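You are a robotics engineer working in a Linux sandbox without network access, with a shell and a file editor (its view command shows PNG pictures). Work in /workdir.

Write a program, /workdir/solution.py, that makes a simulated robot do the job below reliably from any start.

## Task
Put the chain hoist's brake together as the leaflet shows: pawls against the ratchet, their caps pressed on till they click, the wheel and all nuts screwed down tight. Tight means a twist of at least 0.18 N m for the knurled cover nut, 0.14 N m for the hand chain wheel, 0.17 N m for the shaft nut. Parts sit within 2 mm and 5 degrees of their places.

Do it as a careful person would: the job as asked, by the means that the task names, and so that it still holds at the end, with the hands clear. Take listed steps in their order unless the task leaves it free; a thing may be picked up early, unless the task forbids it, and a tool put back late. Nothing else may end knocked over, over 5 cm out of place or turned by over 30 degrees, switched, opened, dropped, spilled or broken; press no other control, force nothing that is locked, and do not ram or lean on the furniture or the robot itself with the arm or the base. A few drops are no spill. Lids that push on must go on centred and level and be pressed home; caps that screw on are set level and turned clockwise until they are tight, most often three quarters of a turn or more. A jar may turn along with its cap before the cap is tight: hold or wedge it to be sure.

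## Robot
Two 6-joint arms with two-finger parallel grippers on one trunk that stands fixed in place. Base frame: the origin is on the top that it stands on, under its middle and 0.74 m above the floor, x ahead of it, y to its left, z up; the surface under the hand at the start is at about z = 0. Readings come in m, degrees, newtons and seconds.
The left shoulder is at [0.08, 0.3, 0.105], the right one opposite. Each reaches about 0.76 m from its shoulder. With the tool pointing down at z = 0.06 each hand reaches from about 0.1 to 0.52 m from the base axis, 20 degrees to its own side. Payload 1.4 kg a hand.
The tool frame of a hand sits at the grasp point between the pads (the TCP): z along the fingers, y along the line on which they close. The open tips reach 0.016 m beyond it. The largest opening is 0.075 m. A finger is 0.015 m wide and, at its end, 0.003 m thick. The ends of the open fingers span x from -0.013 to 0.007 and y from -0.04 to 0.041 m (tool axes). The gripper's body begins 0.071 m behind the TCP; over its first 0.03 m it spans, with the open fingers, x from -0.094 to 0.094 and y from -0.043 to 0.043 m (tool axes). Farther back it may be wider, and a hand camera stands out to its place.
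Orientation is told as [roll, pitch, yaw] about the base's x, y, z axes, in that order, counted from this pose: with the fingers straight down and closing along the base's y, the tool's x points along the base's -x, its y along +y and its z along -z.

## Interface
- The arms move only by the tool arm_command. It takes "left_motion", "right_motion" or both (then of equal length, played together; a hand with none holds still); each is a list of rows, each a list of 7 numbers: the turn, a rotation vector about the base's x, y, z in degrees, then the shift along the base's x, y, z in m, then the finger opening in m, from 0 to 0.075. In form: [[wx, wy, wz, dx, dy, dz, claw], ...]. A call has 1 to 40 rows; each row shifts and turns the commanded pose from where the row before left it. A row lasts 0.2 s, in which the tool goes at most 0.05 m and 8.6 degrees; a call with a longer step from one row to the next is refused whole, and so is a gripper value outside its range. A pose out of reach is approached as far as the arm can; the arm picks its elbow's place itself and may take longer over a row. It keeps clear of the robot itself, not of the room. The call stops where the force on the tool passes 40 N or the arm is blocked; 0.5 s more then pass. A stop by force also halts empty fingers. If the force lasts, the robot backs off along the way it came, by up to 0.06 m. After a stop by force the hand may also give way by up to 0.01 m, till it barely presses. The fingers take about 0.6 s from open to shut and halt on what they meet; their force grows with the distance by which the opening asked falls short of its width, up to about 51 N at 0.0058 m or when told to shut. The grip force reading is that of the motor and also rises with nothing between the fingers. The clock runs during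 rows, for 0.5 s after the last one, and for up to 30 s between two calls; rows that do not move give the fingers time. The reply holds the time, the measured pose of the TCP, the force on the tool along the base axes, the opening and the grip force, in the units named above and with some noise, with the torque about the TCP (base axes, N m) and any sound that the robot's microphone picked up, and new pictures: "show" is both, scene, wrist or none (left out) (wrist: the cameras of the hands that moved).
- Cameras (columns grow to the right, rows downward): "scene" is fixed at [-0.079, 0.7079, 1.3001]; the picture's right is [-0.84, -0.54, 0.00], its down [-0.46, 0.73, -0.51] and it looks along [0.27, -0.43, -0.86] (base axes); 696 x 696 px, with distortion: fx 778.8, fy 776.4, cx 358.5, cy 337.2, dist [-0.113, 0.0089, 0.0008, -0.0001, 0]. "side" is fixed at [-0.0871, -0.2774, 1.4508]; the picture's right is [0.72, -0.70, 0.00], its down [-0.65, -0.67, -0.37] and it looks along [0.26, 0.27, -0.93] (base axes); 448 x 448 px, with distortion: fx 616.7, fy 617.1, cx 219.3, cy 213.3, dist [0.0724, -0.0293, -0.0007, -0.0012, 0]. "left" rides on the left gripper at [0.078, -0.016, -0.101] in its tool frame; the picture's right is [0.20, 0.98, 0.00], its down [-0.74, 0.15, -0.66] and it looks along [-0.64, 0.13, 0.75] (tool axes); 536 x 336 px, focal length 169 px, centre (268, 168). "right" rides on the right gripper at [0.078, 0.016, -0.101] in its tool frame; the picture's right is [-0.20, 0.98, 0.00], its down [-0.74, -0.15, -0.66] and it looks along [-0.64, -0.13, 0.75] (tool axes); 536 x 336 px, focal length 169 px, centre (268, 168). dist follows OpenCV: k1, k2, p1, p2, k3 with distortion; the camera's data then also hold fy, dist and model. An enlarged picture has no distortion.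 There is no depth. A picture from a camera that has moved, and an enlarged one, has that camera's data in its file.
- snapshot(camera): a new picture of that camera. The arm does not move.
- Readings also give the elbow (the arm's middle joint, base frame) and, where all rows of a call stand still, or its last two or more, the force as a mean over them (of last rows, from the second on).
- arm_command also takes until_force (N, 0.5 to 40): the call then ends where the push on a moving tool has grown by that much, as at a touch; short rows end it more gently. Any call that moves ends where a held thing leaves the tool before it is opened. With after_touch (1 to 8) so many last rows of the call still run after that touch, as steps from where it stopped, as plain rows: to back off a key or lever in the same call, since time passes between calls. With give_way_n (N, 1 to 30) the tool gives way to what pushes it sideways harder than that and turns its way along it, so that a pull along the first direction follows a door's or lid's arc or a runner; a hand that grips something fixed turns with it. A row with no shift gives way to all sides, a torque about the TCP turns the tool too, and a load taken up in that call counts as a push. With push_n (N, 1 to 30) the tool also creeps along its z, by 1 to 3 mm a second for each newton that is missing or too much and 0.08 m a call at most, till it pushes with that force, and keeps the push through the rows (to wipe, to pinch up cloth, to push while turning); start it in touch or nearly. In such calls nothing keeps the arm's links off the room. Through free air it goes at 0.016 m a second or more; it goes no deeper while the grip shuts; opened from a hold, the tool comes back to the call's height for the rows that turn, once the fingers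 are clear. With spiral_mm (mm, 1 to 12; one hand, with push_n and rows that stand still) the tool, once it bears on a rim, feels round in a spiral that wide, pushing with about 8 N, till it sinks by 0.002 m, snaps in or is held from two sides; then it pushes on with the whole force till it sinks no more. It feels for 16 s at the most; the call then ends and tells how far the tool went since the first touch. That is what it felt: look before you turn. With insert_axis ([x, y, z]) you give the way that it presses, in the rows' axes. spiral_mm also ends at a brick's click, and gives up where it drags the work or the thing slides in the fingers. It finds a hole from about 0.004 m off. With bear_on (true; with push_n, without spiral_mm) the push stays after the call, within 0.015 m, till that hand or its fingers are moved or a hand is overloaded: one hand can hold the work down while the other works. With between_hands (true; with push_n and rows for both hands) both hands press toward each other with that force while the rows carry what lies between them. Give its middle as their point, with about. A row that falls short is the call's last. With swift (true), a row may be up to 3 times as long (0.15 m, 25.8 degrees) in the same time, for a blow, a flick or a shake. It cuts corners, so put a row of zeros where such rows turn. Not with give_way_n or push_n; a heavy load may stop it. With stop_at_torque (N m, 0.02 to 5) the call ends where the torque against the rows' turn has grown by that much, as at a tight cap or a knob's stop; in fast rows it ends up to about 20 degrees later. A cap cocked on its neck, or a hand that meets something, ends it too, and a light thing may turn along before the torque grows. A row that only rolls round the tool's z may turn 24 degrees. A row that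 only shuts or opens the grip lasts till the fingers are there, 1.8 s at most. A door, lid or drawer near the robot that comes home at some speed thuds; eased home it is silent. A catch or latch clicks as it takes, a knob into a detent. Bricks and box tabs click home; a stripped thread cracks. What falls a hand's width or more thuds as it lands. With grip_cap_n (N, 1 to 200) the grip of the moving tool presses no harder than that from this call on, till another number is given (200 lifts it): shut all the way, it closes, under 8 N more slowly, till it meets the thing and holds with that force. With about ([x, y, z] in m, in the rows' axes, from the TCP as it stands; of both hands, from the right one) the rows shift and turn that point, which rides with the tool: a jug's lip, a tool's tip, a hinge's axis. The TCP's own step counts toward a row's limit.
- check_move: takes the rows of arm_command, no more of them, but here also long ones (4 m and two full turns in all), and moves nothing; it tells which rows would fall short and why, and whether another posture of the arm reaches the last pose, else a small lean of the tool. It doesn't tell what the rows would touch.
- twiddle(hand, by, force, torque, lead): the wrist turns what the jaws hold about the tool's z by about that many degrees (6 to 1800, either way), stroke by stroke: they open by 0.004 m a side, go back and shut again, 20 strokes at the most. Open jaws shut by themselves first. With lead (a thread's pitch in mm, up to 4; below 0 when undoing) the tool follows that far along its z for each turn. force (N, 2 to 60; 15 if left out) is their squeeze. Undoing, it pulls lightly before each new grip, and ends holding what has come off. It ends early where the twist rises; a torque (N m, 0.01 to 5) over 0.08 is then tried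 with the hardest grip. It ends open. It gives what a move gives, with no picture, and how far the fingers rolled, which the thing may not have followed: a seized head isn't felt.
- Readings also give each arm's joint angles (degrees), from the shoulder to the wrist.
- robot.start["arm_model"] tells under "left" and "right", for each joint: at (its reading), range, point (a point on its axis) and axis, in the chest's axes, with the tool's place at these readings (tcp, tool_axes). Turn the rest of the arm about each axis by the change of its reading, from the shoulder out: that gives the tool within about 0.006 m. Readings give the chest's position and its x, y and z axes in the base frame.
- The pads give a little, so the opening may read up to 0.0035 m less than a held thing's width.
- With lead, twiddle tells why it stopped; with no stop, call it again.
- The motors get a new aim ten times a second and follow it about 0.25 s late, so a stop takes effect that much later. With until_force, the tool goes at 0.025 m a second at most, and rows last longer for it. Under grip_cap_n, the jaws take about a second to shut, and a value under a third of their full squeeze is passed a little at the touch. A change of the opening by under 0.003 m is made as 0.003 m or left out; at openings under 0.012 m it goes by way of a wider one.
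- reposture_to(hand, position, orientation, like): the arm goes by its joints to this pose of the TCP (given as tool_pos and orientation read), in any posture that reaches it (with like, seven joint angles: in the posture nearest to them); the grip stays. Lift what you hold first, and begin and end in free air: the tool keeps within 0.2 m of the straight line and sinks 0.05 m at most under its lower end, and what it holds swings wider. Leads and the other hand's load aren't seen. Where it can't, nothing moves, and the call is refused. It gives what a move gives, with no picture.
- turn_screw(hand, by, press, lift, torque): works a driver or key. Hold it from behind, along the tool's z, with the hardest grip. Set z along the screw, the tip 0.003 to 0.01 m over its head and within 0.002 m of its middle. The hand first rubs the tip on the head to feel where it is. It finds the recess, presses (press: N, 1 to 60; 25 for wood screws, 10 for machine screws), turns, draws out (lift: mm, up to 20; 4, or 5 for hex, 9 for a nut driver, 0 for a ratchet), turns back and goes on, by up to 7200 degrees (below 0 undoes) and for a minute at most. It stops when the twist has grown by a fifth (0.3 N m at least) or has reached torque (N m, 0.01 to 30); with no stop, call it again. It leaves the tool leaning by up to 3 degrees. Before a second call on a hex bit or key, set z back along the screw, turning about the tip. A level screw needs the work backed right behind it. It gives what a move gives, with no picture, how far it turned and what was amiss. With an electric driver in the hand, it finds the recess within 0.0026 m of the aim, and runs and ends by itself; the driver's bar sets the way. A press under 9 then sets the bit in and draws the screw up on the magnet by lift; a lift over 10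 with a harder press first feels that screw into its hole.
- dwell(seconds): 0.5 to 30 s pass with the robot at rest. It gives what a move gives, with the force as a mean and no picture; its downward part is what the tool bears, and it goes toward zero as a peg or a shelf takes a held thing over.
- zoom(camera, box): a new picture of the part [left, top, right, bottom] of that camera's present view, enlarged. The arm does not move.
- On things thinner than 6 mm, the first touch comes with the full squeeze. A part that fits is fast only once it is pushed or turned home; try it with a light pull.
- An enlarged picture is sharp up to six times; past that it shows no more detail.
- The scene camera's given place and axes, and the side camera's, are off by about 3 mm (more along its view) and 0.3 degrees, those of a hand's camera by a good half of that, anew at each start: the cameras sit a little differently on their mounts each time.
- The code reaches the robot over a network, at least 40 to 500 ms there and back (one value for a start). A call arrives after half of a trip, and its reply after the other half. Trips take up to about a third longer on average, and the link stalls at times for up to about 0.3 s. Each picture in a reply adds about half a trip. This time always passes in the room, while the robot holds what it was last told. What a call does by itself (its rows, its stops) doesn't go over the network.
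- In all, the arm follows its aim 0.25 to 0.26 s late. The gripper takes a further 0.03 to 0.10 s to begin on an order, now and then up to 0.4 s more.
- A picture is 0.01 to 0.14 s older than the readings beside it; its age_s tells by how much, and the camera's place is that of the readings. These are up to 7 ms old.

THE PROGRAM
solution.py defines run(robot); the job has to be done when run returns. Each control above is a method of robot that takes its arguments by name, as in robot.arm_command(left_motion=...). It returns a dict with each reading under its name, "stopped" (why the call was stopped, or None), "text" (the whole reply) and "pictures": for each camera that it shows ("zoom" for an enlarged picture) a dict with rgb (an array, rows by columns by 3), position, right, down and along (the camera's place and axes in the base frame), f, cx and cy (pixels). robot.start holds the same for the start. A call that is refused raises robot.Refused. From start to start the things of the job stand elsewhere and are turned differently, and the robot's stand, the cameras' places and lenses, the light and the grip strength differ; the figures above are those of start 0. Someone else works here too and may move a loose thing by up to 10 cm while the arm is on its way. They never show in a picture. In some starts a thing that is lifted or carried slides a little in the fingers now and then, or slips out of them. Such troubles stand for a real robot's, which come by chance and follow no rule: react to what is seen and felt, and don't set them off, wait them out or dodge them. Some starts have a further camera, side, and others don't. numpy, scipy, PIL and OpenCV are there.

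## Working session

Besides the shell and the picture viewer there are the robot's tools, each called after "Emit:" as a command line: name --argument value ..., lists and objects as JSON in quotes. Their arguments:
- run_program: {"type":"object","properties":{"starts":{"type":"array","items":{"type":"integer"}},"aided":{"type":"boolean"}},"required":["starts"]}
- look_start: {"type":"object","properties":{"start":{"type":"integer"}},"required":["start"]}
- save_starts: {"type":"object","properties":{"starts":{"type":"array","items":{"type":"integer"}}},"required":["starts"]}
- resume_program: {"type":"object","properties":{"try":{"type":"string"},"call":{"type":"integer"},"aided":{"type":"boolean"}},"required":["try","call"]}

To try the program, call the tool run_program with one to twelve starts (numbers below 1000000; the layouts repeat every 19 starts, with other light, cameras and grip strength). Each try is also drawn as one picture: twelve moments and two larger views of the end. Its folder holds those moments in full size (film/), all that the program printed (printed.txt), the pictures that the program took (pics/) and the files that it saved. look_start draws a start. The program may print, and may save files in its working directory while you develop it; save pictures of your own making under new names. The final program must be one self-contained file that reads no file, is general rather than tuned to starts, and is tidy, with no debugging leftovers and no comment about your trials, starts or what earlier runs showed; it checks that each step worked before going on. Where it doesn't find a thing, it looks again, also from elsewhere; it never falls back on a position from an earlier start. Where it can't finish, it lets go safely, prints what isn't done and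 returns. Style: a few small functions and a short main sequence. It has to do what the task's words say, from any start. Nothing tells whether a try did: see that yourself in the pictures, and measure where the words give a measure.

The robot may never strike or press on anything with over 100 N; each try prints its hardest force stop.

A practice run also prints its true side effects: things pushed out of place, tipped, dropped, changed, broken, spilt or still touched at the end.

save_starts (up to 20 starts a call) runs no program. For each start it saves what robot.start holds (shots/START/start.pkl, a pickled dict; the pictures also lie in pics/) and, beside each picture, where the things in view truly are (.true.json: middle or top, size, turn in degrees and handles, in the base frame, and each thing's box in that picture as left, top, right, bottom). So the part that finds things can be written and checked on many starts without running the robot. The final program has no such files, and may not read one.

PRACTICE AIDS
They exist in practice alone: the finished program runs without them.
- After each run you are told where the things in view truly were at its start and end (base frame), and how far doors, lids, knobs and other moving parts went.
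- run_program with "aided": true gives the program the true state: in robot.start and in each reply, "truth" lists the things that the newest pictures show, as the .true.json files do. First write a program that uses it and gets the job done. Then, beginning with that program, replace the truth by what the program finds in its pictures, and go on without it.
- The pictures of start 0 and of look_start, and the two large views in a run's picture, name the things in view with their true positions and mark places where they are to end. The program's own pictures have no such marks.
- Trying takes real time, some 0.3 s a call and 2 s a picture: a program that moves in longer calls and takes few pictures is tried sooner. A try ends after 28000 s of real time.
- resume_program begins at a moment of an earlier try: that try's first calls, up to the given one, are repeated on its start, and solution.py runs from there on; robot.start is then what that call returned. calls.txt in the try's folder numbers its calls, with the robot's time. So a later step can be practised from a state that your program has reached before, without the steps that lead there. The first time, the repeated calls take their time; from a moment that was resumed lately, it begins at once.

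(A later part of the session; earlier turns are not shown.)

```bash
cd /workdir; cat src/d_arm.py src/e_plan.py
```

```text
# ---------------------------------------------------------------- one arm

OPEN = 75
BACKLASH = np.array([.16, .07, .07, .06, .08, .04])
TIP = np.array([7, 0, 16])
PAD = np.vstack([np.linspace((7, 0, -4), TIP), np.linspace(TIP, (-5, 0, 16)), np.linspace((-5, 0, 16), (-22, 0, -4))])
FINGER = np.array([(6, 15, 3), (-6, 15, 3), (6, -12, 7.6), (-29, -12, 5),
                   (7, -62, 27), (-72, -62, 20), (7, -82, 27), (-72, -82, 20)])


def hand_solids(width):
    """Corners of the two fingers and of their rail, in the tool's frame."""
    fingers = [[(x, s * (width / 2 + y), z) for x, z, thickness in FINGER for y in (0, thickness)] for s in (1, -1)]
    rail = list(itertools.product((-96, 10), (-46, 46), (-63, -100)))
    return [np.array(corners, float) for corners in (*fingers, rail)]


class Arm:
    """Takes and gives true poses. The errors of joints, foot, camera mount and sag are learnt from pictures."""

    def __init__(self, robot, side):
        self.robot, self.side = robot, side
        self.outward = 1 if side == "left" else -1
        self.foot = shift(60, 300 * self.outward)
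        self.errors = np.r_[np.zeros(6), 0, -0.8, 0, 0, 0, -1.5, np.zeros(6), 0.25, 0.3, 0]
        self.doubt = np.diag(np.square([1, .7, .7, 4, 3, 4, .4, .4, .1, 15, 10, 3,
                                        .2, .2, .2, 1.5, 1.5, 1.5, .4, .4, .3]))
        self.motors, self.lag, self.heard, self.caution = None, np.zeros(6), "", 0
        self.note(robot.start)
        self.command, self.opening = self.reading, OPEN
        self.picture = robot.start["pictures"][side]
        self.mount, self.table = inv(self.reading) @ camera_pose(self.picture), View(self.picture).table

    @property
    def neighbour(self):
        """The room that the other arm takes up when it is parked."""
        return Prism(rectangle(50, 200, 62, -485 * self.outward), 0, 420)

    def note(self, reply):
        rotation = Rotation.from_euler("xyz", reply[self.side + "_orientation"], degrees=True).as_rotvec(degrees=True)
        self.reading = twist([*rotation, *1000 * np.array(reply[self.side + "_tool_pos"])]) @ DOWN
        self.take_up(solve(inv(self.foot) @ self.reading))
        self.width = 1000 * reply[self.side + "_width"]
        self.squeeze, self.reply = reply[self.side + "_finger_force"], reply
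        self.heard += "".join(line for line in reply["text"].splitlines() if "heard" in line)

    def take_up(self, motors):
        """Keeps track of how the links trail their motors within the backlash."""
        if self.motors is not None:
            self.lag = np.clip(self.lag - (motors - self.motors), -BACKLASH, BACKLASH)
        self.motors = motors

    @staticmethod
    def slack(joints, errors):
        """By how much the joints stand off their readings."""
        upper, fore, hand = np.radians(np.moveaxis(np.cumsum(joints[..., 1:4], -1), -1, 0))
        at_wrist = np.sin(hand)
        at_elbow = np.sin(fore) + 0.3 * at_wrist
        loads = np.stack([at_elbow + 1.2 * np.sin(upper), at_elbow, at_wrist], -1)
        return errors[:6] + np.insert(loads * errors[18:], [0, 3, 3], 0, -1)

    def frames(self, motors, errors=None):
        errors = self.errors if errors is None else errors
        foot = self.foot @ twist(errors[6:12])
        return [foot @ frame for frame in chain(motors + self.slack(motors, errors))]

    def motors_for(self, tool):
        joints = solve(inv(self.foot @ twist(self.errors[6:12])) @ tool)
        return joints - self.slack(joints - self.slack(joints, self.errors), self.errors)

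    @property
    def tool(self):
        return self.frames(self.motors + self.lag)[-1]

    def camera(self, errors=None):
        errors = self.errors if errors is None else errors
        return self.frames(self.motors + self.lag, errors)[-1] @ twist(errors[12:18]) @ self.mount

    def learn(self, view, found, truth, spread):
        """Corrects the errors from the sighting of a thing whose pose is known to within the spread."""
        seen, errors = inv(view.pose) @ found.pose, self.errors
        self.doubt[9:12, 9:12] += 0.3 ** 2 * np.eye(3)
        noise = inv(found.certainty + 1e-4 * np.eye(6)) + np.diag(np.square(spread))
        for _ in range(3):
            trials = errors + np.vstack([np.zeros(len(errors)), 0.01 * np.eye(len(errors))])
            misses = np.array([untwist(inv(self.camera(trial) @ seen) @ truth) for trial in trials])
            slopes = (misses[1:] - misses[0]).T / 0.01
            gain = self.doubt @ slopes.T @ inv(slopes @ self.doubt @ slopes.T + noise)
            errors = self.errors - gain @ (misses[0] + slopes @ (self.errors - errors))
        self.errors, self.doubt = errors, self.doubt - gain @ slopes @ self.doubt

    def find_fingers(self):
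        """Corrects the camera's mount from where it sees the fingertips."""
        view = self.look(apply(self.tool, np.array([0, 0, 3.0])), 38)
        view.screens = []
        found = best_fit(finger_outlines(self.width), view, self.tool, [.15, .15, .15, 2, 2, 2])
        if found.score > 0.5:
            self.mount = inv(found.pose) @ self.tool @ self.mount
            self.doubt[15:18, 15:18] = 0.3 ** 2 * np.eye(3)
        return found.score > 0.5

    def screens(self):
        return [ConvexHull(apply(self.tool, corners)).equations - [0, 0, 0, 1.5] for corners in hand_solids(self.width)]

    def bulk(self):
        """Rough screens for the whole arm."""
        joints = [frame[:3, 3] for frame in self.frames(self.motors)[:4]] + [apply(self.tool, np.array([-44, 0, -90.0]))]
        cube = np.array(list(itertools.product((-36, 36), repeat=3)))
        return [ConvexHull(np.vstack([a + cube, b + cube])).equations for a, b in zip(joints, joints[1:])] + self.screens()

    def look(self, point, radius):
        """An enlarged picture of what lies around a point."""
        whole = View(self.picture, self.camera(), self.screens(), self.table)
        return enlarge(self.robot, self.side, whole, point, radius)

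    def aim(self):
        """The true pose that the present command stands for."""
        return self.frames(solve(inv(self.foot) @ self.command))[-1]

    def can_reach(self, poses, margin=1):
        return leeway(self.motors_for(poses)) > margin

    def is_allowed(self, pose):
        step = difference(self.command, self.foot @ chain(self.motors_for(pose))[-1]) / 6
        reply = self.robot.check_move(**{self.side + "_motion": [[*step[:3], *step[3:] / 1000, 0.03]] * 6})
        return "no clear posture" not in reply["text"]

    def run(self, path, pace=35, swing=7.5, opening=None, **options):
        """Moves along a path of joint readings, by at most pace mm and swing degrees a row."""
        path = np.vstack([solve(inv(self.foot) @ self.command), path])
        tools = chain(path)[-1]
        steps = difference(tools[:-1], tools[1:])
        time = np.cumsum([0, *np.maximum(norm(steps[:, :3], axis=1) / swing, norm(steps[:, 3:], axis=1) / pace)])
        ticks = np.linspace(0, time[-1], int(time[-1]) + 2)
        tools = self.foot @ chain(np.column_stack([np.interp(ticks, time, joint) for joint in path.T]))[-1]
        self.command = tools[-1]
        if np.ptp(path, axis=0).max() > 10:
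            self.take_up(path[int(0.85 * (len(path) - 1))])
        free = self.play(difference(tools[:-1], tools[1:]), opening, **options)
        if norm(difference(self.command, self.reading)[3:]) > 18 + 0.05 * norm(steps[:, 3:], axis=1).sum():
            self.command, self.caution = self.reading, min(12, self.caution + 6)
            raise Trouble(f"the {self.side} arm is kept from its way")
        return free

    def play(self, steps, opening=None, **options):
        """Sends rows of turns and shifts, and tells whether they ran to their end."""
        self.opening = self.opening if opening is None else float(np.clip(opening, 0, OPEN))
        rows = [[*step[:3], *step[3:] / 1000, self.opening / 1000] for step in steps]
        for first in range(0, len(rows), 40):
            self.note(self.robot.arm_command(**{self.side + "_motion": rows[first:first + 40]}, **options))
            if self.reply["stopped"]:
                self.command = self.reading
                return False
        return True

    def follow(self, poses, **options):
        motors = self.motors_for(poses)
        if leeway(motors).min() < -1.5:
            raise Trouble(f"the {self.side} arm cannot reach there")
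        return self.run(motors, **options)

    def move(self, pose, **options):
        """Moves the tool along a straight line."""
        start = self.aim()
        step = difference(start, pose)
        return self.follow(np.array([moved(start, step * t) for t in np.linspace(0, 1, 9)[1:]]), **options)

    def highest(self, pose, rise):
        """The pose raised by as much of the rise as the arm can manage."""
        poses = shift(z=np.linspace(0, rise, 21)) @ pose
        return poses[max(0, np.argmin([*self.can_reach(poses), False]) - 1)]

    def jaws(self, opening, **options):
        self.play(np.zeros((1, 6)), opening, **options)

    def bear_down(self, force, seconds=0.6, **options):
        return self.play(np.zeros((round(seconds / 0.2), 6)), push_n=force, insert_axis=[0, 0, -1], **options)

    def relax(self):
        """Ends a push, which has bent the wrist away from its command. A stop brings the two together again."""
        self.play(np.tile([0, 0, 0, 0, 0, 1.0], (6, 1)), until_force=0.5)
        self.command = self.reading

    def trim(self, gain):
        """Makes later moves take up the error that is left against the present aim."""
        self.command = moved(self.command, gain * difference(self.aim(), self.tool))

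    def settle(self, pose, within=0.8):
        """Comes down to a pose in free air, each time by the same way, so that friction and backlash repeat."""
        for run_up in (1, 1.6, 2.2, 2.8):
            motors, above = self.motors_for(np.array([pose, self.highest(pose, 8)]))
            self.run(above + run_up * np.sign(above - motors) * [.5, .5, 0, 0, .7, .7], pace=12)
            self.run(motors, pace=4)
            error = norm(difference(pose, self.tool)[3:])
            self.trim(0.7 if error > 1.5 else 0.5)
            if error < within:
                return
        if error > 6:
            raise Trouble(f"the {self.side} arm does not get to where it is sent")


# ---------------------------------------------------------------- planning

TILTS = np.r_[-40:1:10, 5:46:5]
MARGIN = 6
FINGERTIPS = (turn("x", [[0], [-25], [25]]) @ turn("y", np.arange(-40, 1, 10)) @ DOWN @ shift(*-TIP)).reshape(-1, 4, 4)
FEET = (300, -300)
ROBOT = [rod(50, 0, 60, -5), rod(22, 0, 900, -55), *(rod(40, 0, 160, 60, y) for y in FEET)]
KEEP_OUT = [rod(48, 0, 93, -8), rod(42, 0, 900, -62), *(rod(52, 0, 160, 60, y) for y in FEET),
            *(Prism(hull(rectangle(33, 117, 60, y), rectangle(44, 90, 60, y)), 0, 62) for y in FEET)]


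def finger_balls():
    """Balls (x, y, z, radius) that fill one finger whose pad lies at y = 0."""
    balls = []
    for z in (13.5, 10, 6, 2, -3, -8, -14, -21, -28, -36, -45, -55, -66, -77):
        front = np.interp(-z, [-15, 62, 63], [-6, -72, -72])
        radius = np.interp(-z, [-15, 12, 62], [1.5, 3.8, 13])
        count = int((6 - front - 2 * radius) / (1.5 * radius + 1.5)) + 2
        balls += [(x, radius, z, radius) for x in np.linspace(front + radius, 6.5 - radius, count)]
    return np.array(balls)


def body_balls():
    rail = [(x, y, -86, 14) for x in np.linspace(-82, -2, 5) for y in np.linspace(-33, 33, 4)]
    guides = [(x, y, -70, 9) for x in (-88, -76) for y in (-36, -18, 0, 18, 36)]
    motor = [(-44, 0, z, 36) for z in (-125, -150, -175)]
    bracket = [(x, 0, -128 + (x + 12) * 0.15, 16) for x in np.linspace(-12, 70, 6)]
    return np.array(rail + guides + motor + bracket + [(88, y, -111, 20) for y in (-14, 14)], float)


FINGER_BALLS, BODY_BALLS = finger_balls(), body_balls()
FOREARM_BALLS = np.linspace([0, 0, 30], [FOREARM[0], 0, FOREARM[1]], 6)
WRIST_BALLS = np.array([(0, 0, -WRIST / 2), (0, 0, -WRIST), (35, 0, -WRIST)])


def hand_balls(opening):
    finger = FINGER_BALLS + [0, opening / 2, 0, 0]
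    return np.vstack([finger, finger * [1, -1, 1, 1], BODY_BALLS])


def load_balls(kind, grasp):
    """Balls along the lower edges of a held part, in the tool's frame."""
    points = np.vstack([np.insert(s.rim[::3], 2, s.bottom + 2, 1) for s in kind.room])
    return np.insert(apply(inv(grasp), np.vstack([points, [0, 0, 2]])), 3, 2, 1)


def clearance(centres, radii, solids, enough=30):
    """The least gap between the solids and a set of balls, for each of many such sets."""
    points, radii = centres.reshape(-1, 3), np.broadcast_to(radii, centres.shape[:-1]).ravel()
    gaps = np.full(len(points), float(enough))
    low, (x, y) = points[:, 2] - radii - enough, points[:, :2].T.copy()
    for solid in solids:
        near = np.flatnonzero((low < solid.top) & (np.abs(x - solid.middle[0]) < solid.radius + enough + radii))
        near = near[np.abs(y[near] - solid.middle[1]) < solid.radius + enough + radii[near]]
        gaps[near] = np.minimum(gaps[near], solid.distance(points[near]) - radii[near])
    return gaps.reshape(centres.shape[:-1]).min(-1)


def link_balls(frames):
    return np.concatenate([apply(frames[1], FOREARM_BALLS), apply(frames[2], WRIST_BALLS)], 1)


def self_clearance(arm, motors, balls):
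    """By how much the arm stays out of the room that the robot keeps round itself, going by its readings."""
    frames = [arm.foot @ frame for frame in chain(motors)]
    centres = apply(frames[-1], balls[:, :3])
    off_upper_arm = apply(inv(frames[0]), centres)
    off_upper_arm[..., 2] -= off_upper_arm[..., 2].clip(-60, UPPER_ARM)
    return np.min([(norm(off_upper_arm, axis=-1) - balls[:, 3] - 36).min(-1), clearance(centres, balls[:, 3], KEEP_OUT, 40),
                   clearance(link_balls(frames), 40, KEEP_OUT[:2], 40)], 0)


def grasp_poses(kind):
    """The tool's poses in the part's frame, by tilt and side, with the pads centred on the part at its grip level."""
    hands = turn("y", -TILTS) @ DOWN
    x, _, z = np.moveaxis(apply(hands, PAD), -1, 0)
    touching = np.where(z < z.min(1, keepdims=True) + kind.level - kind.tips, x, np.nan)
    hands = shift(-(np.nanmin(touching, 1) + np.nanmax(touching, 1)) / 2, 0, kind.tips - z.min(1)) @ hands
    return turn("z", kind.yaws) @ shift(kind.offsets) @ hands[:, None]


def awkwardness(arm, tools, rise, opening, solids):
    """A cost for going straight down from rise above to each tool pose; infinite where that cannot be done."""
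    motors = arm.motors_for(tools)
    room = np.minimum(leeway(motors), leeway(arm.motors_for(shift(z=rise) @ tools)))
    cost, reached = np.full(room.shape, np.inf), room > 2
    if reached.any():
        balls = hand_balls(opening)
        centres = apply(tools[reached], balls[:, :3])
        gap = clearance(centres, balls[:, 3] + (balls[:, 2] < -5) * 1.5, [*solids, arm.neighbour], 10)
        heights = centres[..., 2] - balls[:, 3]
        gap = np.minimum(gap, heights[:, balls[:, 2] < -50].min(1) - 4) * (heights.min(1) > -0.5)
        body = self_clearance(arm, motors[reached], balls) + 8
        strain = 8 / room[reached] + np.abs(motors[reached, 4:]).sum(1) / 200 + (35 - body).clip(0) / 10
        strain += (90 - motors[reached, 2]).clip(0) / 50
        cost[reached] = np.where(np.minimum(gap, body) > 0, 4 / (gap.clip(0) + 1) + strain, np.inf)
    return cost


def picking(arm, kind, pose, solids):
    """The cost of each grasp of a lying part. The fingertips may touch what it lies on."""
    tools = shift(z=max(0, 2.5 - kind.tips)) @ pose @ grasp_poses(kind)
    costs = awkwardness(arm, tools, 30, min(OPEN, kind.width + 2 * MARGIN), solids)
    return costs + np.square((TILTS[:, None] - 22) / 15) + (TILTS[:, None] > 40) + np.abs(kind.offsets) / 5


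@dataclass
class Carry:
    """An arm with a part, the tool's pose in the part's frame, the pose in which the part is let go, how far the
    hand can turn it there, and how far the fingers are apart if they only pull it."""
    cost: float
    arm: Arm
    part: Part
    grasp: np.ndarray
    goal: np.ndarray
    sweep: int = 0
    opening: float = 0

    @property
    def pose(self):
        return self.arm.tool @ inv(self.grasp)

    @property
    def height(self):
        return self.pose[2, 3] - self.goal[2, 3]

    @property
    def yaw(self):
        return yaw_of(inv(self.goal) @ self.pose)

    @property
    def held(self):
        return -4 < self.arm.width - self.part.kind.width < 3.5 and self.arm.opening == 0 and self.arm.squeeze > 10

    def tool(self, height, yaw=0):
        """The tool's pose with the part above its goal and turned."""
        return shift(z=height) @ self.goal @ turn("z", yaw) @ self.grasp


def best_first(ways):
    return sorted((way for way in ways if np.isfinite(way.cost)), key=lambda way: way.cost)


def carries(arms, part, solids, goal, rise=30, sweeps=(0,)):
    """The ways to take a part to a goal in one grip, best first.

    The part comes down on the goal from rise above it, and can there be turned clockwise by one of the sweeps.
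    """
    kind = part.kind
    grasps = grasp_poses(kind)
    goals = goal @ turn("z", np.arange(0, 360, kind.period or 10))
    ends = shift(z=max(0, 0.5 - kind.tips)) @ goals[:, None, None] @ (grasps if kind.period else grasps[:, :1])
    opening, found = kind.width + (3 if any(sweeps) else 1) * MARGIN, []
    for arm in arms:
        taking, landing = picking(arm, kind, part.pose, solids), awkwardness(arm, ends, rise, opening, solids)
        turning = awkwardness(arm, ends, 20, opening, solids) if any(sweeps) else landing
        for sweep in sweeps:
            placing = np.max([landing, *(np.roll(turning, k, 0) for k in range(sweep // 10 + 1))], 0)
            costs = taking + placing.min(0) + (sweeps[0] - sweep) / 10
            for tilt, yaw in np.argwhere(np.isfinite(costs)):
                like = yaw if kind.period else 0
                end = goals[placing[:, tilt, like].argmin()] @ turn("z", kind.yaws[like] - kind.yaws[yaw])
                found.append(Carry(costs[tilt, yaw], arm, part, grasps[tilt, yaw], end, sweep))
    return best_first(found)


def free_spots(kind, solids, near, count):
    """Poses on the table with room round a part, most of them near a given pose."""
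    spots = shift(*random.uniform((200, -420), (480, 420), (600, 2)).T) @ turn("z", random.uniform(0, 360, 600))
    spots = spots[clearance(apply(spots, kind.footprint), 0, solids, 40) > 35]
    return spots[np.argsort(norm(spots[:, :2, 3] - near[:2, 3], axis=1) * random.random(len(spots)))[:count]]


def relays(arms, part, solids, goal, rise, sweeps):
    """Carries to free places on the table from which the goal is easy to reach, best first."""
    found = []
    for spot in free_spots(part.kind, solids, goal, 80):
        for onward in carries(arms, Part(part.kind, spot), solids, goal, rise, sweeps)[:1]:
            for carry in carries(arms, part, solids, spot):
                carry.cost += onward.cost + norm(spot[:3, 3] - part.pose[:3, 3]) / 300
                found.append(carry)
    return best_first(found)


def landing(arm, kind, grasp, spots, solids):
    """The cost and the pose for letting a part go over one of the spots, as low and as upright as may be."""
    drops, ends = np.array([[1], [10], [20]]), turn("y", np.arange(-70, 56, 5)) @ DOWN @ inv(grasp)
    ends = ends[lean_of(ends).argsort()[:8]]
    goals = spots[:, None, None] @ shift(z=drops - kind.lowest(ends)) @ ends
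    falls_back = lean_of(ends) > (105 if kind.height > 10 else 82)
    costs = awkwardness(arm, goals @ grasp, 25, kind.width + MARGIN, solids)
    costs += lean_of(ends) / 3 + 15 * falls_back + drops / 5
    return costs.min(), goals.reshape(-1, 4, 4)[costs.argmin()]


def turnovers(arms, part, solids):
    """Ways to grip a part that leans or lies on its side or back and to let it go more upright, best first."""
    kind, place, found = part.kind, part.kind.place(part.pose), []
    x, y, z = (part.pose @ turn("z", kind.yaws if kind.period else np.arange(0, 360, 10)))[:, :3, 1].T
    if lean_of(part.pose) < 10 or np.abs(z).min() > 0.45:
        return found
    middle = (inv(place) @ part.pose @ shift(z=kind.height / 2))[2, 3]
    yaws = np.unique(np.degrees(np.arctan2(-x, y))[np.abs(z) < np.abs(z).min() + 0.15].round(-1))
    tools = place @ grasp_poses(replace(kind, yaws=yaws, level=middle + 2, tips=max(1, middle - 5), offsets=0))
    spots = free_spots(kind, solids, place, 30)
    for arm in arms:
        taking = awkwardness(arm, tools, 30, min(OPEN, kind.width + 2 * MARGIN), solids)
        for tilt, yaw in [(t, k) for t, row in enumerate(taking) for k in row.argsort()[:2] if np.isfinite(row[k])]:
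            grasp = inv(part.pose) @ tools[tilt, yaw]
            cost, goal = landing(arm, kind, grasp, spots, solids)
            found.append(Carry(taking[tilt, yaw] + cost, arm, part, grasp, goal))
    return best_first(found)


def viewpoints(arms, middle, radius, solids):
    """Arms and tool poses for a close look from a new side at what lies round a point, clearest first."""
    tools = shift(*middle) @ turn("z", np.arange(0, 360, 20)[:, None, None]) @ turn("y", [[-5], [-20], [-35]]) @ DOWN
    tools, found = (shift(z=np.array([55, 90, 140])) @ tools).reshape(-1, 4, 4), []
    ring = np.insert(circle(radius, *middle[:2], corners=12), 2, middle[2], 1)
    screens = [solid.planes for solid in solids if solid.top > middle[2]]
    for arm in arms:
        former = arm.camera()[:3, 3]
        for cost, tool in zip(awkwardness(arm, shift(z=-15) @ tools, 15, OPEN, solids), tools):
            if np.isfinite(cost):
                eye = (tool @ arm.mount)[:3, 3]
                covered = np.any([hidden(ring, eye, planes) for planes in screens], 0).mean()
                cost += 10 * covered + norm(eye - middle) / 40 + max(0, 110 - norm(eye - former)) / 15
                found.append((cost + 1.5 * random.random(), arm, tool))
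    return [view[1:] for view in sorted(found, key=lambda view: view[0])]


def poking(arm, part, tools, way, opening, solids):
    """The best of these tool poses for moving a part along a way with the fingertips."""
    tools = tools.reshape(-1, 4, 4)
    near = solids + part.solids() if part.kind.hole < 10 or opening else solids
    costs = awkwardness(arm, tools, 30, opening, near) + awkwardness(arm, way @ tools, 30, opening, solids)
    return Carry(costs.min(), arm, part, inv(part.pose) @ tools[costs.argmin()], way @ part.pose, opening=opening)


def topples(arms, part, solids):
    """Ways to push a flat part that stands on its edge over onto its underside, best first."""
    if abs(lean_of(part.pose) - 90) > 30 or part.kind.height > 10:
        return []
    behind = shift(*(part.pose @ shift(3, 3, 22))[:2, 3], part.kind.bounds(part.pose)[:, 2].max() - 5)
    tools = behind @ turn("z", np.arange(0, 360, 20)[:, None]) @ FINGERTIPS
    return best_first(poking(arm, part, tools, shift(*-24 * part.pose[:2, 2]), 0, solids) for arm in arms)


def pulls(arms, part, solids):
    """Ways to pull a part to where it can be gripped, with the fingertips behind it or in its hole, best first."""
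    kind, place, found = part.kind, part.kind.place(part.pose), []
    points = kind.bounds(part.pose)
    points[:, 2] = points[:, 2].clip(place[2, 3] + 3)
    room = min(8, clearance(points[None], 0, solids)[0] - 1)
    hands = shift(z=min(7, kind.height / 2)) @ FINGERTIPS
    for yaw, length in itertools.product(range(0, 360, 15), (60, 100)):
        ways = turn("z", yaw) @ shift(-np.linspace(length / 4, length, 4)) @ turn("z", -yaw)
        if clearance(apply(ways, points), 0, solids).min() < room:
            continue
        ahead, aside, _ = apply(inv(place @ turn("z", yaw)), points).T
        behind = ahead[np.abs(aside) < kind.width / 4 + 5].max() + np.array([[8], [16], [24]])
        hooks = [(place @ turn("z", yaw) @ shift(behind) @ hands, kind.width / 2)]
        if kind.hole > 10:
            inside = shift(*(part.pose - place)[:3, 3]) @ place @ turn("z", np.arange(0, 360, 30)[:, None])
            hooks.append((inside @ shift(-3) @ hands, 0))
        onward = min(picking(arm, kind, ways[-2] @ levelled(part.pose), solids).min() for arm in arms)
        for arm, (tools, opening) in itertools.product(arms, hooks):
            found.append(poking(arm, part, tools, ways[-1], opening, solids))
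            found[-1].cost += onward
    return best_first(found)


def path_gaps(arm, path, balls, solids):
    frames = arm.frames(path)
    centres = apply(frames[-1], balls[:, :3])
    return np.min([clearance(centres, balls[:, 3], solids), clearance(link_balls(frames), 52, solids),
                   (centres[..., 2] - balls[:, 3]).min(1) - 20, self_clearance(arm, path, balls) + 5 - arm.caution], 0)


def plan_path(arm, goal, balls, solids, laden):
    """Joint readings that lead to the goal by a short way with room to spare. A load is kept low."""
    ends, solids, room = np.array([arm.motors, goal]), [*solids, arm.neighbour], 18 if laden else 28
    end_gaps = path_gaps(arm, ends, balls, solids)

    def rated(knots):
        corners = [ends[0], *np.clip(knots, LOWEST + 2, HIGHEST - 2), ends[1]]
        legs = [np.linspace(a, b, int(np.abs(b - a).max() / 2.5) + 2)[1:] for a, b in zip(corners, corners[1:])]
        path = np.vstack([ends[:1], *legs])
        tools = chain(path)[-1]
        steps = norm(np.diff(tools[:, :3, 3], axis=0), axis=1) + 3 * norm(np.diff(path, axis=0), axis=1)
        travelled = np.cumsum(steps)
        wanted = np.minimum(end_gaps[0] - 1 + 0.25 * travelled, end_gaps[1] - 1 + 0.25 * (travelled[-1] - travelled))
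        lack = (wanted.clip(None, room) - path_gaps(arm, path[1:], balls, solids)).clip(0)
        return steps @ (1 + tools[1:, 2, 3] / (100 if laden else 400) + lack * (1 if laden else 0.5)) + 30 * lack.max(), lack.max(), knots, path[1:]

    straight = ends[0] + np.outer([0.15, 0.5, 0.85], ends[1] - ends[0])
    best = rated(straight)
    for attempt in range(400):
        if best[1] < 1 and (attempt > 250 if laden else attempt == 0 or attempt > 70):
            break
        if attempt < 6:
            knots = straight - [0, 7 * (attempt + 1), 0, 0, 0, 0]
        else:
            knots = best[2] + random.normal(size=(3, 6)) * random.choice([2, 5, 5 + attempt / 15]) * (random.random((3, 6)) < 0.4)
        best = min(best, rated(knots), key=lambda rating: rating[0])
    if best[1] > 10:
        raise Trouble(f"there is no free path for the {arm.side} arm")
    return best[3]
```

```bash
cd /workdir; cat src/e_seek.py src/f_bench.py src/g_survey.py
```

```text
# ---------------------------------------------------------------- seeking things in a whole picture

class Overview:
    """A camera's whole picture. Things are first sought in it by colour, then checked in enlargements."""

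    def __init__(self, robot, camera, picture, pose, screens):
        self.robot, self.camera, self.view = robot, camera, View(picture, pose)
        pixels = np.stack(np.meshgrid(*(np.arange(2, n, 4) for n in self.view.size)), -1)
        rays = np.insert((pixels - self.view.lens[:2, 2]) / self.view.lens.diagonal()[:2], 2, 1, -1)
        rays = rays.reshape(-1, 3) @ self.view.pose[:3, :3].T
        self.ground = self.view.pose[:3, 3] + rays * self.view.pose[2, 3] / (-rays[:, 2:]).clip(0.1)
        self.open = np.zeros(pixels.shape[:2], bool)
        self.open[1:-1, 1:-1] = True
        self.cover(screens)

    def cover(self, screens):
        for planes in screens:
            self.open[self.open] = ~hidden(self.ground[self.open.ravel()], self.view.pose[:3, 3], planes)
        self.view.screens += screens

    def changes(self, earlier, kind, places):
        """The places at which a part could lie that was not in an earlier picture, or was covered in it."""
        ratio = np.log((self.view.image + 25) / (earlier.view.image + 25))
        changed = np.abs(ratio - np.median(ratio, (0, 1))).max(2) > 0.1
        pixels = self.view.pixels(apply(places, kind.body[0]))
        return places[(lookup(changed, pixels) | ~lookup(earlier.open, pixels / 4 - 0.5)).mean(1) > 0.4]

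    def colour(self, model, view, poses):
        """How much the model's faces have their tints, and its surroundings have not, for many poses."""
        scores = []
        for solid in model:
            if solid.tint:
                image, middle = view.resemblance(solid.tint), solid.face.mean(0)
                away = solid.face - middle
                around = middle + away * (1.5 + 6 / norm(away, axis=1, keepdims=True)) - [0, 0, min(middle[2], 13) / 2]
                inner, outer = apply(poses, solid.face), apply(poses, around)
                seen = lookup(self.open, self.view.pixels(inner) / 4 - 0.5)[..., None]
                match = (seen * lookup(image, view.pixels(inner))).sum(1) / (0.7 * seen.sum(1) + 0.3 * len(away))
                scores.append((match - 0.6 * lookup(image, view.pixels(outer)).mean(1)).max(1))
        return np.mean(scores, 0)

    def candidates(self, kind, places):
        """Poses at which a thing looks likely, best first."""
        poses, scores, corner = [], [], np.array([(0, 0, 0), (kind.radius * (kind.radius > 60), 0, 0)])
        for yaw in kind.turns:
            turned = places @ turn("z", yaw)
            colour = self.colour(kind.model, self.view, turned)
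            best = np.argsort(-colour)[:len(turned) // 40 + 1]
            poses.append(turned[best])
            scores.append(0.7 * colour[best] + likeness(kind.model, self.view, turned[best], 1.5))
        poses, scores = np.concatenate(poses), np.concatenate(scores)
        while scores.max() > 0.15:
            pose = poses[scores.argmax()]
            yield pose
            scores[norm(apply(poses, corner) - apply(pose, corner), axis=2).max(1) < 12 + kind.radius / 4] = 0

    def find(self, kind, places, among=None):
        """The best fit of a thing that stands near one of the places, or has fallen there among these solids."""
        best, step = Fit(None), spacing(kind) + 1
        spread = [.1, .1, np.diff(kind.turns).min() / 1.5 if kind.radius > 60 else 120, step, step, .5]
        middle = np.mean([solid.face.mean(0) for solid in kind.model if solid.tint], 0)
        for pose in itertools.islice(self.candidates(kind, places), 5 if len(places) else 0):
            view = enlarge(self.robot, self.camera, self.view, apply(pose, middle), 1.2 * kind.radius + 10)
            if among:
                found = fallen_fit(kind, view, pose, step, among)
            else:
                found = best_fit(kind.model, view, pose, spread)
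                if kind.radius < 60:
                    found = max(found, turned_fit(kind.model, view, found.pose, spread))
                found.pose = shift(z=-found.pose[2, 3]) @ levelled(found.pose)
                found.score *= np.clip(0.4 + 2 * self.colour(kind.model, view, found.pose[None])[0], 0.3, 1)
            trace("found", None, view, kind.model, found, pose, kind.name, self.camera)
            best = max(best, found)
            if best.score > sure(kind):
                break
        return best


def spacing(kind):
    return np.clip(kind.radius / 8, 3, 10)


def sure(kind):
    """The score from which a thing counts as found. Small things have more look-alikes."""
    return np.interp(kind.radius, [15, 130], [0.55, 0.33])


# ---------------------------------------------------------------- the bench and what the robot knows of it

class Bench:
    def __init__(self, robot):
        self.robot = robot
        self.arms = [Arm(robot, side) for side in ("left", "right")]
        self.parts, self.bad_grips, self.cameras, self.first_views = [], [], {}, {}
        self.busy, self.step, self.carry = list(self.arms), None, None

    def all_of(self, kind):
        return [part for part in self.parts if part.kind is kind and not part.fitted]

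    @property
    def hoist(self):
        return self.all_of(HOIST)[0].pose

    @property
    def clicked(self):
        return any(sound in arm.heard for arm in self.arms for sound in ("snap", "click"))

    def solids(self, without=None):
        return ROBOT + [solid for part in self.parts if part is not without for solid in part.solids()]

    def make_way(self, arm=None):
        """Parks all arms but this one."""
        for other in [other for other in self.busy if other is not arm]:
            parked = shift(90, 640 * other.outward, 140) @ turn("z", 85 * other.outward) @ turn("y", -12) @ DOWN
            self.drive(other, parked, OPEN)
            self.busy.remove(other)

    def travel(self, arm, tool, opening=None):
        self.make_way(arm)
        self.busy = [arm]
        self.drive(arm, tool, opening)

    def drive(self, arm, tool, opening):
        """Takes the tool to a pose round all that is known."""
        balls = hand_balls(arm.width if opening is None else max(arm.width, opening))
        held = self.carry.part if self.carry and self.carry.arm is arm and self.carry.held else None
        if held:
            balls = np.vstack([balls, load_balls(held.kind, self.carry.grasp)])
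        path = plan_path(arm, arm.motors_for(tool), balls, self.solids(held), held is not None)
        if not arm.run(path, opening=opening):
            raise Trouble(f"the {arm.side} arm was stopped on its way: {arm.reply['stopped']}")
        arm.command = arm.reading

    def first_allowed(self, options):
        """The first of the carries whose grip has not failed before and is clear of the robot itself, or None."""
        for carry in options:
            tool = carry.part.pose @ carry.grasp
            if not any(arm is carry.arm and norm(difference(bad, tool)) < 12 for arm, bad in self.bad_grips):
                self.make_way(carry.arm)
                if carry.arm.is_allowed(shift(*-10 * tool[:2, 3] / norm(tool[:2, 3])) @ tool):
                    return carry
                self.bad_grips.append((carry.arm, tool))
        return None

    def gauge(self, arm, doubt=0.0, screens=()):
        """Corrects the arm's errors from a picture of the hoist. The parts on it have play, so they only guide."""
        middle = self.hoist @ shift(z=PLATE + 35)
        view = arm.look(middle[:3, 3], 85 + 60 * doubt)
        view.screens += screens
        fitted = [part for part in self.parts if part.fitted]
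        frame = [solid.placed(inv(middle) @ self.hoist) for solid in MECHANISM]
        model = frame + [solid.placed(inv(middle) @ part.pose) for part in fitted for solid in part.kind.model]
        if doubt:
            found = best_fit(model, view, middle, doubt * np.array([3, 3, 3, 10, 10, 10]), pivot=arm.tool)
        else:
            found = fit(model, view, middle, [1, 1, 1, 3, 3, 3])
        trace("gauge", arm, view, model, found, middle)
        if found.score < 0.3:
            return False
        view.screens += [planes for part in fitted for planes in part.screens(0.8)]
        exact = fit(frame, view, found.pose, [.1, .1, .1, .8, .8, .3], FINE)
        trace("exact", arm, view, frame, exact, found.pose)
        found.pose = exact.pose
        arm.learn(view, found, middle, [.1, .1, .1, .15, .15, .15])
        return True

    def calibrate(self, arm):
        """Looks at the hoist from three sides."""
        x, y, _ = self.hoist[:3, 3] - arm.foot[:3, 3]
        doubt = 1
        for side, tilt, height, back in ((0, 30, 230, 90), (40, 22, 210, 70), (-40, 22, 210, 70)):
            tools = (self.hoist @ turn("z", np.degrees(np.arctan2(y, x)) - yaw_of(self.hoist) + side)
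                     @ shift(-back - np.arange(0, 200, 10), 0, height) @ turn("y", -tilt) @ DOWN)
            for tool in tools[arm.can_reach(tools)][:1]:
                self.travel(arm, tool, OPEN)
                if self.gauge(arm, doubt):
                    doubt = 0.25
        if doubt == 1:
            raise Trouble(f"the {arm.side} hand's camera does not recognise the hoist")

    def approach(self, part, pose):
        """Takes a hand to where its camera has a free view of a part in a pose, and gives its arm, or None."""
        middle = apply(pose, np.array([0, 0, part.kind.height / 2]))
        solids = [*self.solids(part), rod(part.kind.radius, 0, middle[2], *middle[:2])]
        for arm, tool in viewpoints(self.arms, middle, min(part.kind.radius, 30), solids)[:1]:
            self.travel(arm, tool, OPEN)
            return arm
        return None

    def close_view(self, arm, part, guess, doubt):
        view = arm.look(apply(guess, np.array([0, 0, part.kind.height / 2])), 0.8 * part.kind.radius + 6 + 2.2 * doubt)
        view.screens += [s.planes + [0, 0, 0, 0.3] for s in self.solids(part) if s.top > part.kind.lowest(guess) + 1]
        return view

    def examine(self, arm, part, guess, spread):
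        """Fits a part's model to a close picture of where it is thought to be."""
        view = self.close_view(arm, part, guess, max(spread[3:]))
        found = part_fit(part.kind, view, guess, spread)
        trace("held" if arm.opening == 0 else "sight", arm, view, part.kind.model, found, guess)
        return view, found

    def inspect(self, part):
        """Looks at a part that has gone astray from one side after another, till two looks agree on how it lies."""
        kind, axes = part.kind, []
        for doubt in (10, 5, 5, 5):
            if not (arm := self.approach(part, part.pose)):
                return False
            view = self.close_view(arm, part, part.pose, doubt + 2)
            found = fallen_fit(kind, view, kind.place(part.pose), doubt, self.solids(part))
            trace("inspect", arm, view, kind.model, found, part.pose, float(lean_of(found.pose)))
            if found.score < 0.4:
                return False
            part.pose = shift(z=max(0, -kind.lowest(found.pose))) @ found.pose
            axes.append(apply(part.pose, np.array([(0, 0, -10), (0, 0, 20)])))
            if any(norm(axis - axes[-1], axis=1).max() < 6 for axis in axes[:-1]):
                return True
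        return False

    def sight(self, arm, part, doubt):
        """Finds a lying part near where it is thought to be. From one on a known level, the hand learns its height."""
        lean = 3 if part.astray else 0.5
        view, found = self.examine(arm, part, part.pose, [lean, lean, 1 + doubt, doubt, doubt, min(doubt, 2)])
        if found.score < 0.4:
            raise Trouble(f"the {part.kind.name} is not where it was")
        pose = found.pose
        if not part.astray:
            arm.learn(view, found, shift(z=part.pose[2, 3] - pose[2, 3]) @ levelled(pose), [.5, .5, 1e3, 1e3, 1e3, .3])
            pose, eye = arm.camera() @ inv(view.pose) @ pose, arm.camera()[:3, 3]
            pose = shift(*(part.pose[2, 3] - pose[2, 3]) / (pose[2, 3] - eye[2]) * (pose[:3, 3] - eye)) @ levelled(pose)
        part.pose = turned_like(pose, part.pose) if part.kind.round else pose

    def measure_grasp(self, carry):
        """Measures how the part lies in the hand, and tells whether it was seen there."""
        for spread in ([3, 3, 5, 2, 2, 2], [12, 12, 12, 4, 4, 4]):
            found = self.examine(carry.arm, carry.part, carry.pose, spread)[1]
            if found.score > 0.4:
                pose = turned_like(found.pose, carry.pose) if carry.part.kind.round else found.pose
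                carry.grasp = inv(pose) @ carry.arm.tool
                return True
        return False

    def check_grasp(self, carry):
        if not (carry.held and self.measure_grasp(carry)):
            raise Trouble(f"the {carry.part.kind.name} is not well in the hand")

    def find_on_pin(self, carry, height, spread, arm=None):
        """Looks for a part that has been let go over its seat, with this arm as it stands or else from a new side.
        Gives the part's pose counted from the seat, or None."""
        part, goal = carry.part, carry.goal
        part.pose = turned_like(goal @ shift(z=height), part.pose)
        if not (arm := arm or self.approach(part, part.pose)):
            return None
        self.gauge(arm, screens=part.screens(1))
        found = self.examine(arm, part, part.pose, spread)[1]
        offset = inv(goal) @ found.pose
        trace(f"SEAT {found.score:.2f} {untwist(offset)}")
        if found.score < 0.4 or offset[2, 3] < -1.8 or norm(offset[:2, 3]) > 6:
            return None
        part.pose = goal @ shift(z=max(0, offset[2, 3])) @ turn("z", yaw_of(offset))
        return offset


def trace(*details):
    pass


# ---------------------------------------------------------------- finding things

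def overview_from(bench, camera, pose):
    picture = bench.robot.snapshot(camera=camera)["pictures"][camera]
    screens = [solid.planes for solid in ROBOT] + [planes for arm in bench.arms for planes in arm.bulk()]
    return Overview(bench.robot, camera, picture, pose, screens)


def fixed_overviews(bench):
    """Whole pictures of the fixed cameras, whose places are corrected by where they see the hoist."""
    for camera in ("scene", "side"):
        if camera in bench.robot.start["pictures"]:
            overview = overview_from(bench, camera, bench.cameras.get(camera))
            if camera not in bench.cameras and bench.all_of(HOIST):
                found, view = overview.find(HOIST, bench.hoist @ grid(10, (-20, 21), (-20, 21))), overview.view
                if found.score > sure(HOIST):
                    view.pose = bench.cameras[camera] = shift(*(bench.hoist - found.pose)[:3, 3]) @ view.pose
            yield overview


def overviews(bench):
    """Whole pictures: of the fixed cameras with the arms as they are and parked, then of the hands from ever more
    places."""
    if bench.busy:
        yield from fixed_overviews(bench)
        bench.make_way()
    yield from fixed_overviews(bench)
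    for swings in ((-60, 0), (-100, -30, 30)):
        for arm in bench.arms:
            for swing in swings:
                bench.travel(arm, arm.frames(np.array([swing * arm.outward, -25, 90, 84, 0, 0]))[-1], 0)
                yield overview_from(bench, arm.side, arm.camera())
            yield from fixed_overviews(bench)


def places(kind, taken):
    """Where a thing may stand on the table, if not at the places that are taken."""
    spots = grid(spacing(kind), (100, 760) if isinstance(kind, Fixture) else (-50, 680))
    for other in taken:
        spots = spots[norm(spots[:, :2, 3] - other.pose[:2, 3], axis=1) > (16 if other.kind is kind else 8)]
    return spots


def covers(parts):
    return [planes for part in parts for planes in part.screens(3)]


def seek(bench, kinds):
    """Looks from one place after another till things of these kinds are found. The best guesses fill the gaps."""
    missing, guesses = list(kinds), {}
    for overview in overviews(bench):
        overview.cover(covers(bench.parts))
        for kind in list(missing):
            found = overview.find(kind, places(kind, bench.all_of(kind)))
            if found.score > sure(kind):
                missing.remove(kind)
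                new = [Part(kind, found.pose)] + [Part(k, found.pose @ pose) for k, pose in ON_REST if kind is REST]
                bench.parts += new
                overview.cover(covers(new))
            elif found.score > 0.6 * sure(kind):
                guesses.setdefault(kind, []).append(found)
        if not missing:
            return
    for kind in set(missing) - {REST}:
        unclaimed = [guess for guess in guesses.get(kind, [])
                     if all(norm(guess.pose[:2, 3] - part.pose[:2, 3]) > kind.radius for part in bench.parts)]
        if unclaimed:
            bench.parts.append(Part(kind, max(unclaimed).pose))


def find_again(bench, part):
    """Looks for a part that has gone astray, ever farther from where it was, and also on top of other things."""
    kind, last = part.kind, part.pose[:2, 3]
    bench.carry, mistaken = None, []
    bench.make_way()
    bench.parts.remove(part)
    for reach, overview in zip(itertools.count(120, 60), overviews(bench)):
        spots = places(kind, mistaken + [other for other in bench.parts if isinstance(other.kind, Kind)])
        spots = spots[norm(spots[:, :2, 3] - last, axis=1) < reach]
        for solid in bench.solids()[len(ROBOT):]:
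            if solid.radius > 20 and solid.top < PLATE + 25:
                spots[solid.distance(spots[:, :3, 3]) < 0, 2, 3] = solid.top
        if overview.camera in bench.first_views:
            spots = overview.changes(bench.first_views[overview.camera], kind, spots)
        if reach < 250:
            overview.cover(covers(other for other in bench.parts if isinstance(other.kind, Kind)))
        found = overview.find(kind, spots, bench.solids())
        if found.score > 0.65 * sure(kind):
            part = Part(kind, found.pose, astray=True)
            if bench.inspect(part):
                bench.parts.append(part)
                return
            mistaken.append(part)
    raise Lost(f"the {kind.name} is nowhere to be seen")


def survey(bench):
    """Finds the fixtures, gauges both arms against the hoist, and finds the loose parts."""
    bench.parts = []
    for arm in bench.arms:
        arm.find_fingers()
    seek(bench, [HOIST, LEAFLET, REST])
    if not bench.all_of(HOIST):
        raise Trouble("the hoist is nowhere to be seen")
    for arm in bench.arms:
        bench.calibrate(arm)
    bench.make_way()
    seek(bench, ON_TABLE)
    bench.make_way()
    for overview in fixed_overviews(bench):
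        overview.cover(covers(part for part in bench.parts if isinstance(part.kind, Kind)))
        bench.first_views[overview.camera] = overview
    trace("SURVEYED", None, None, bench)
```

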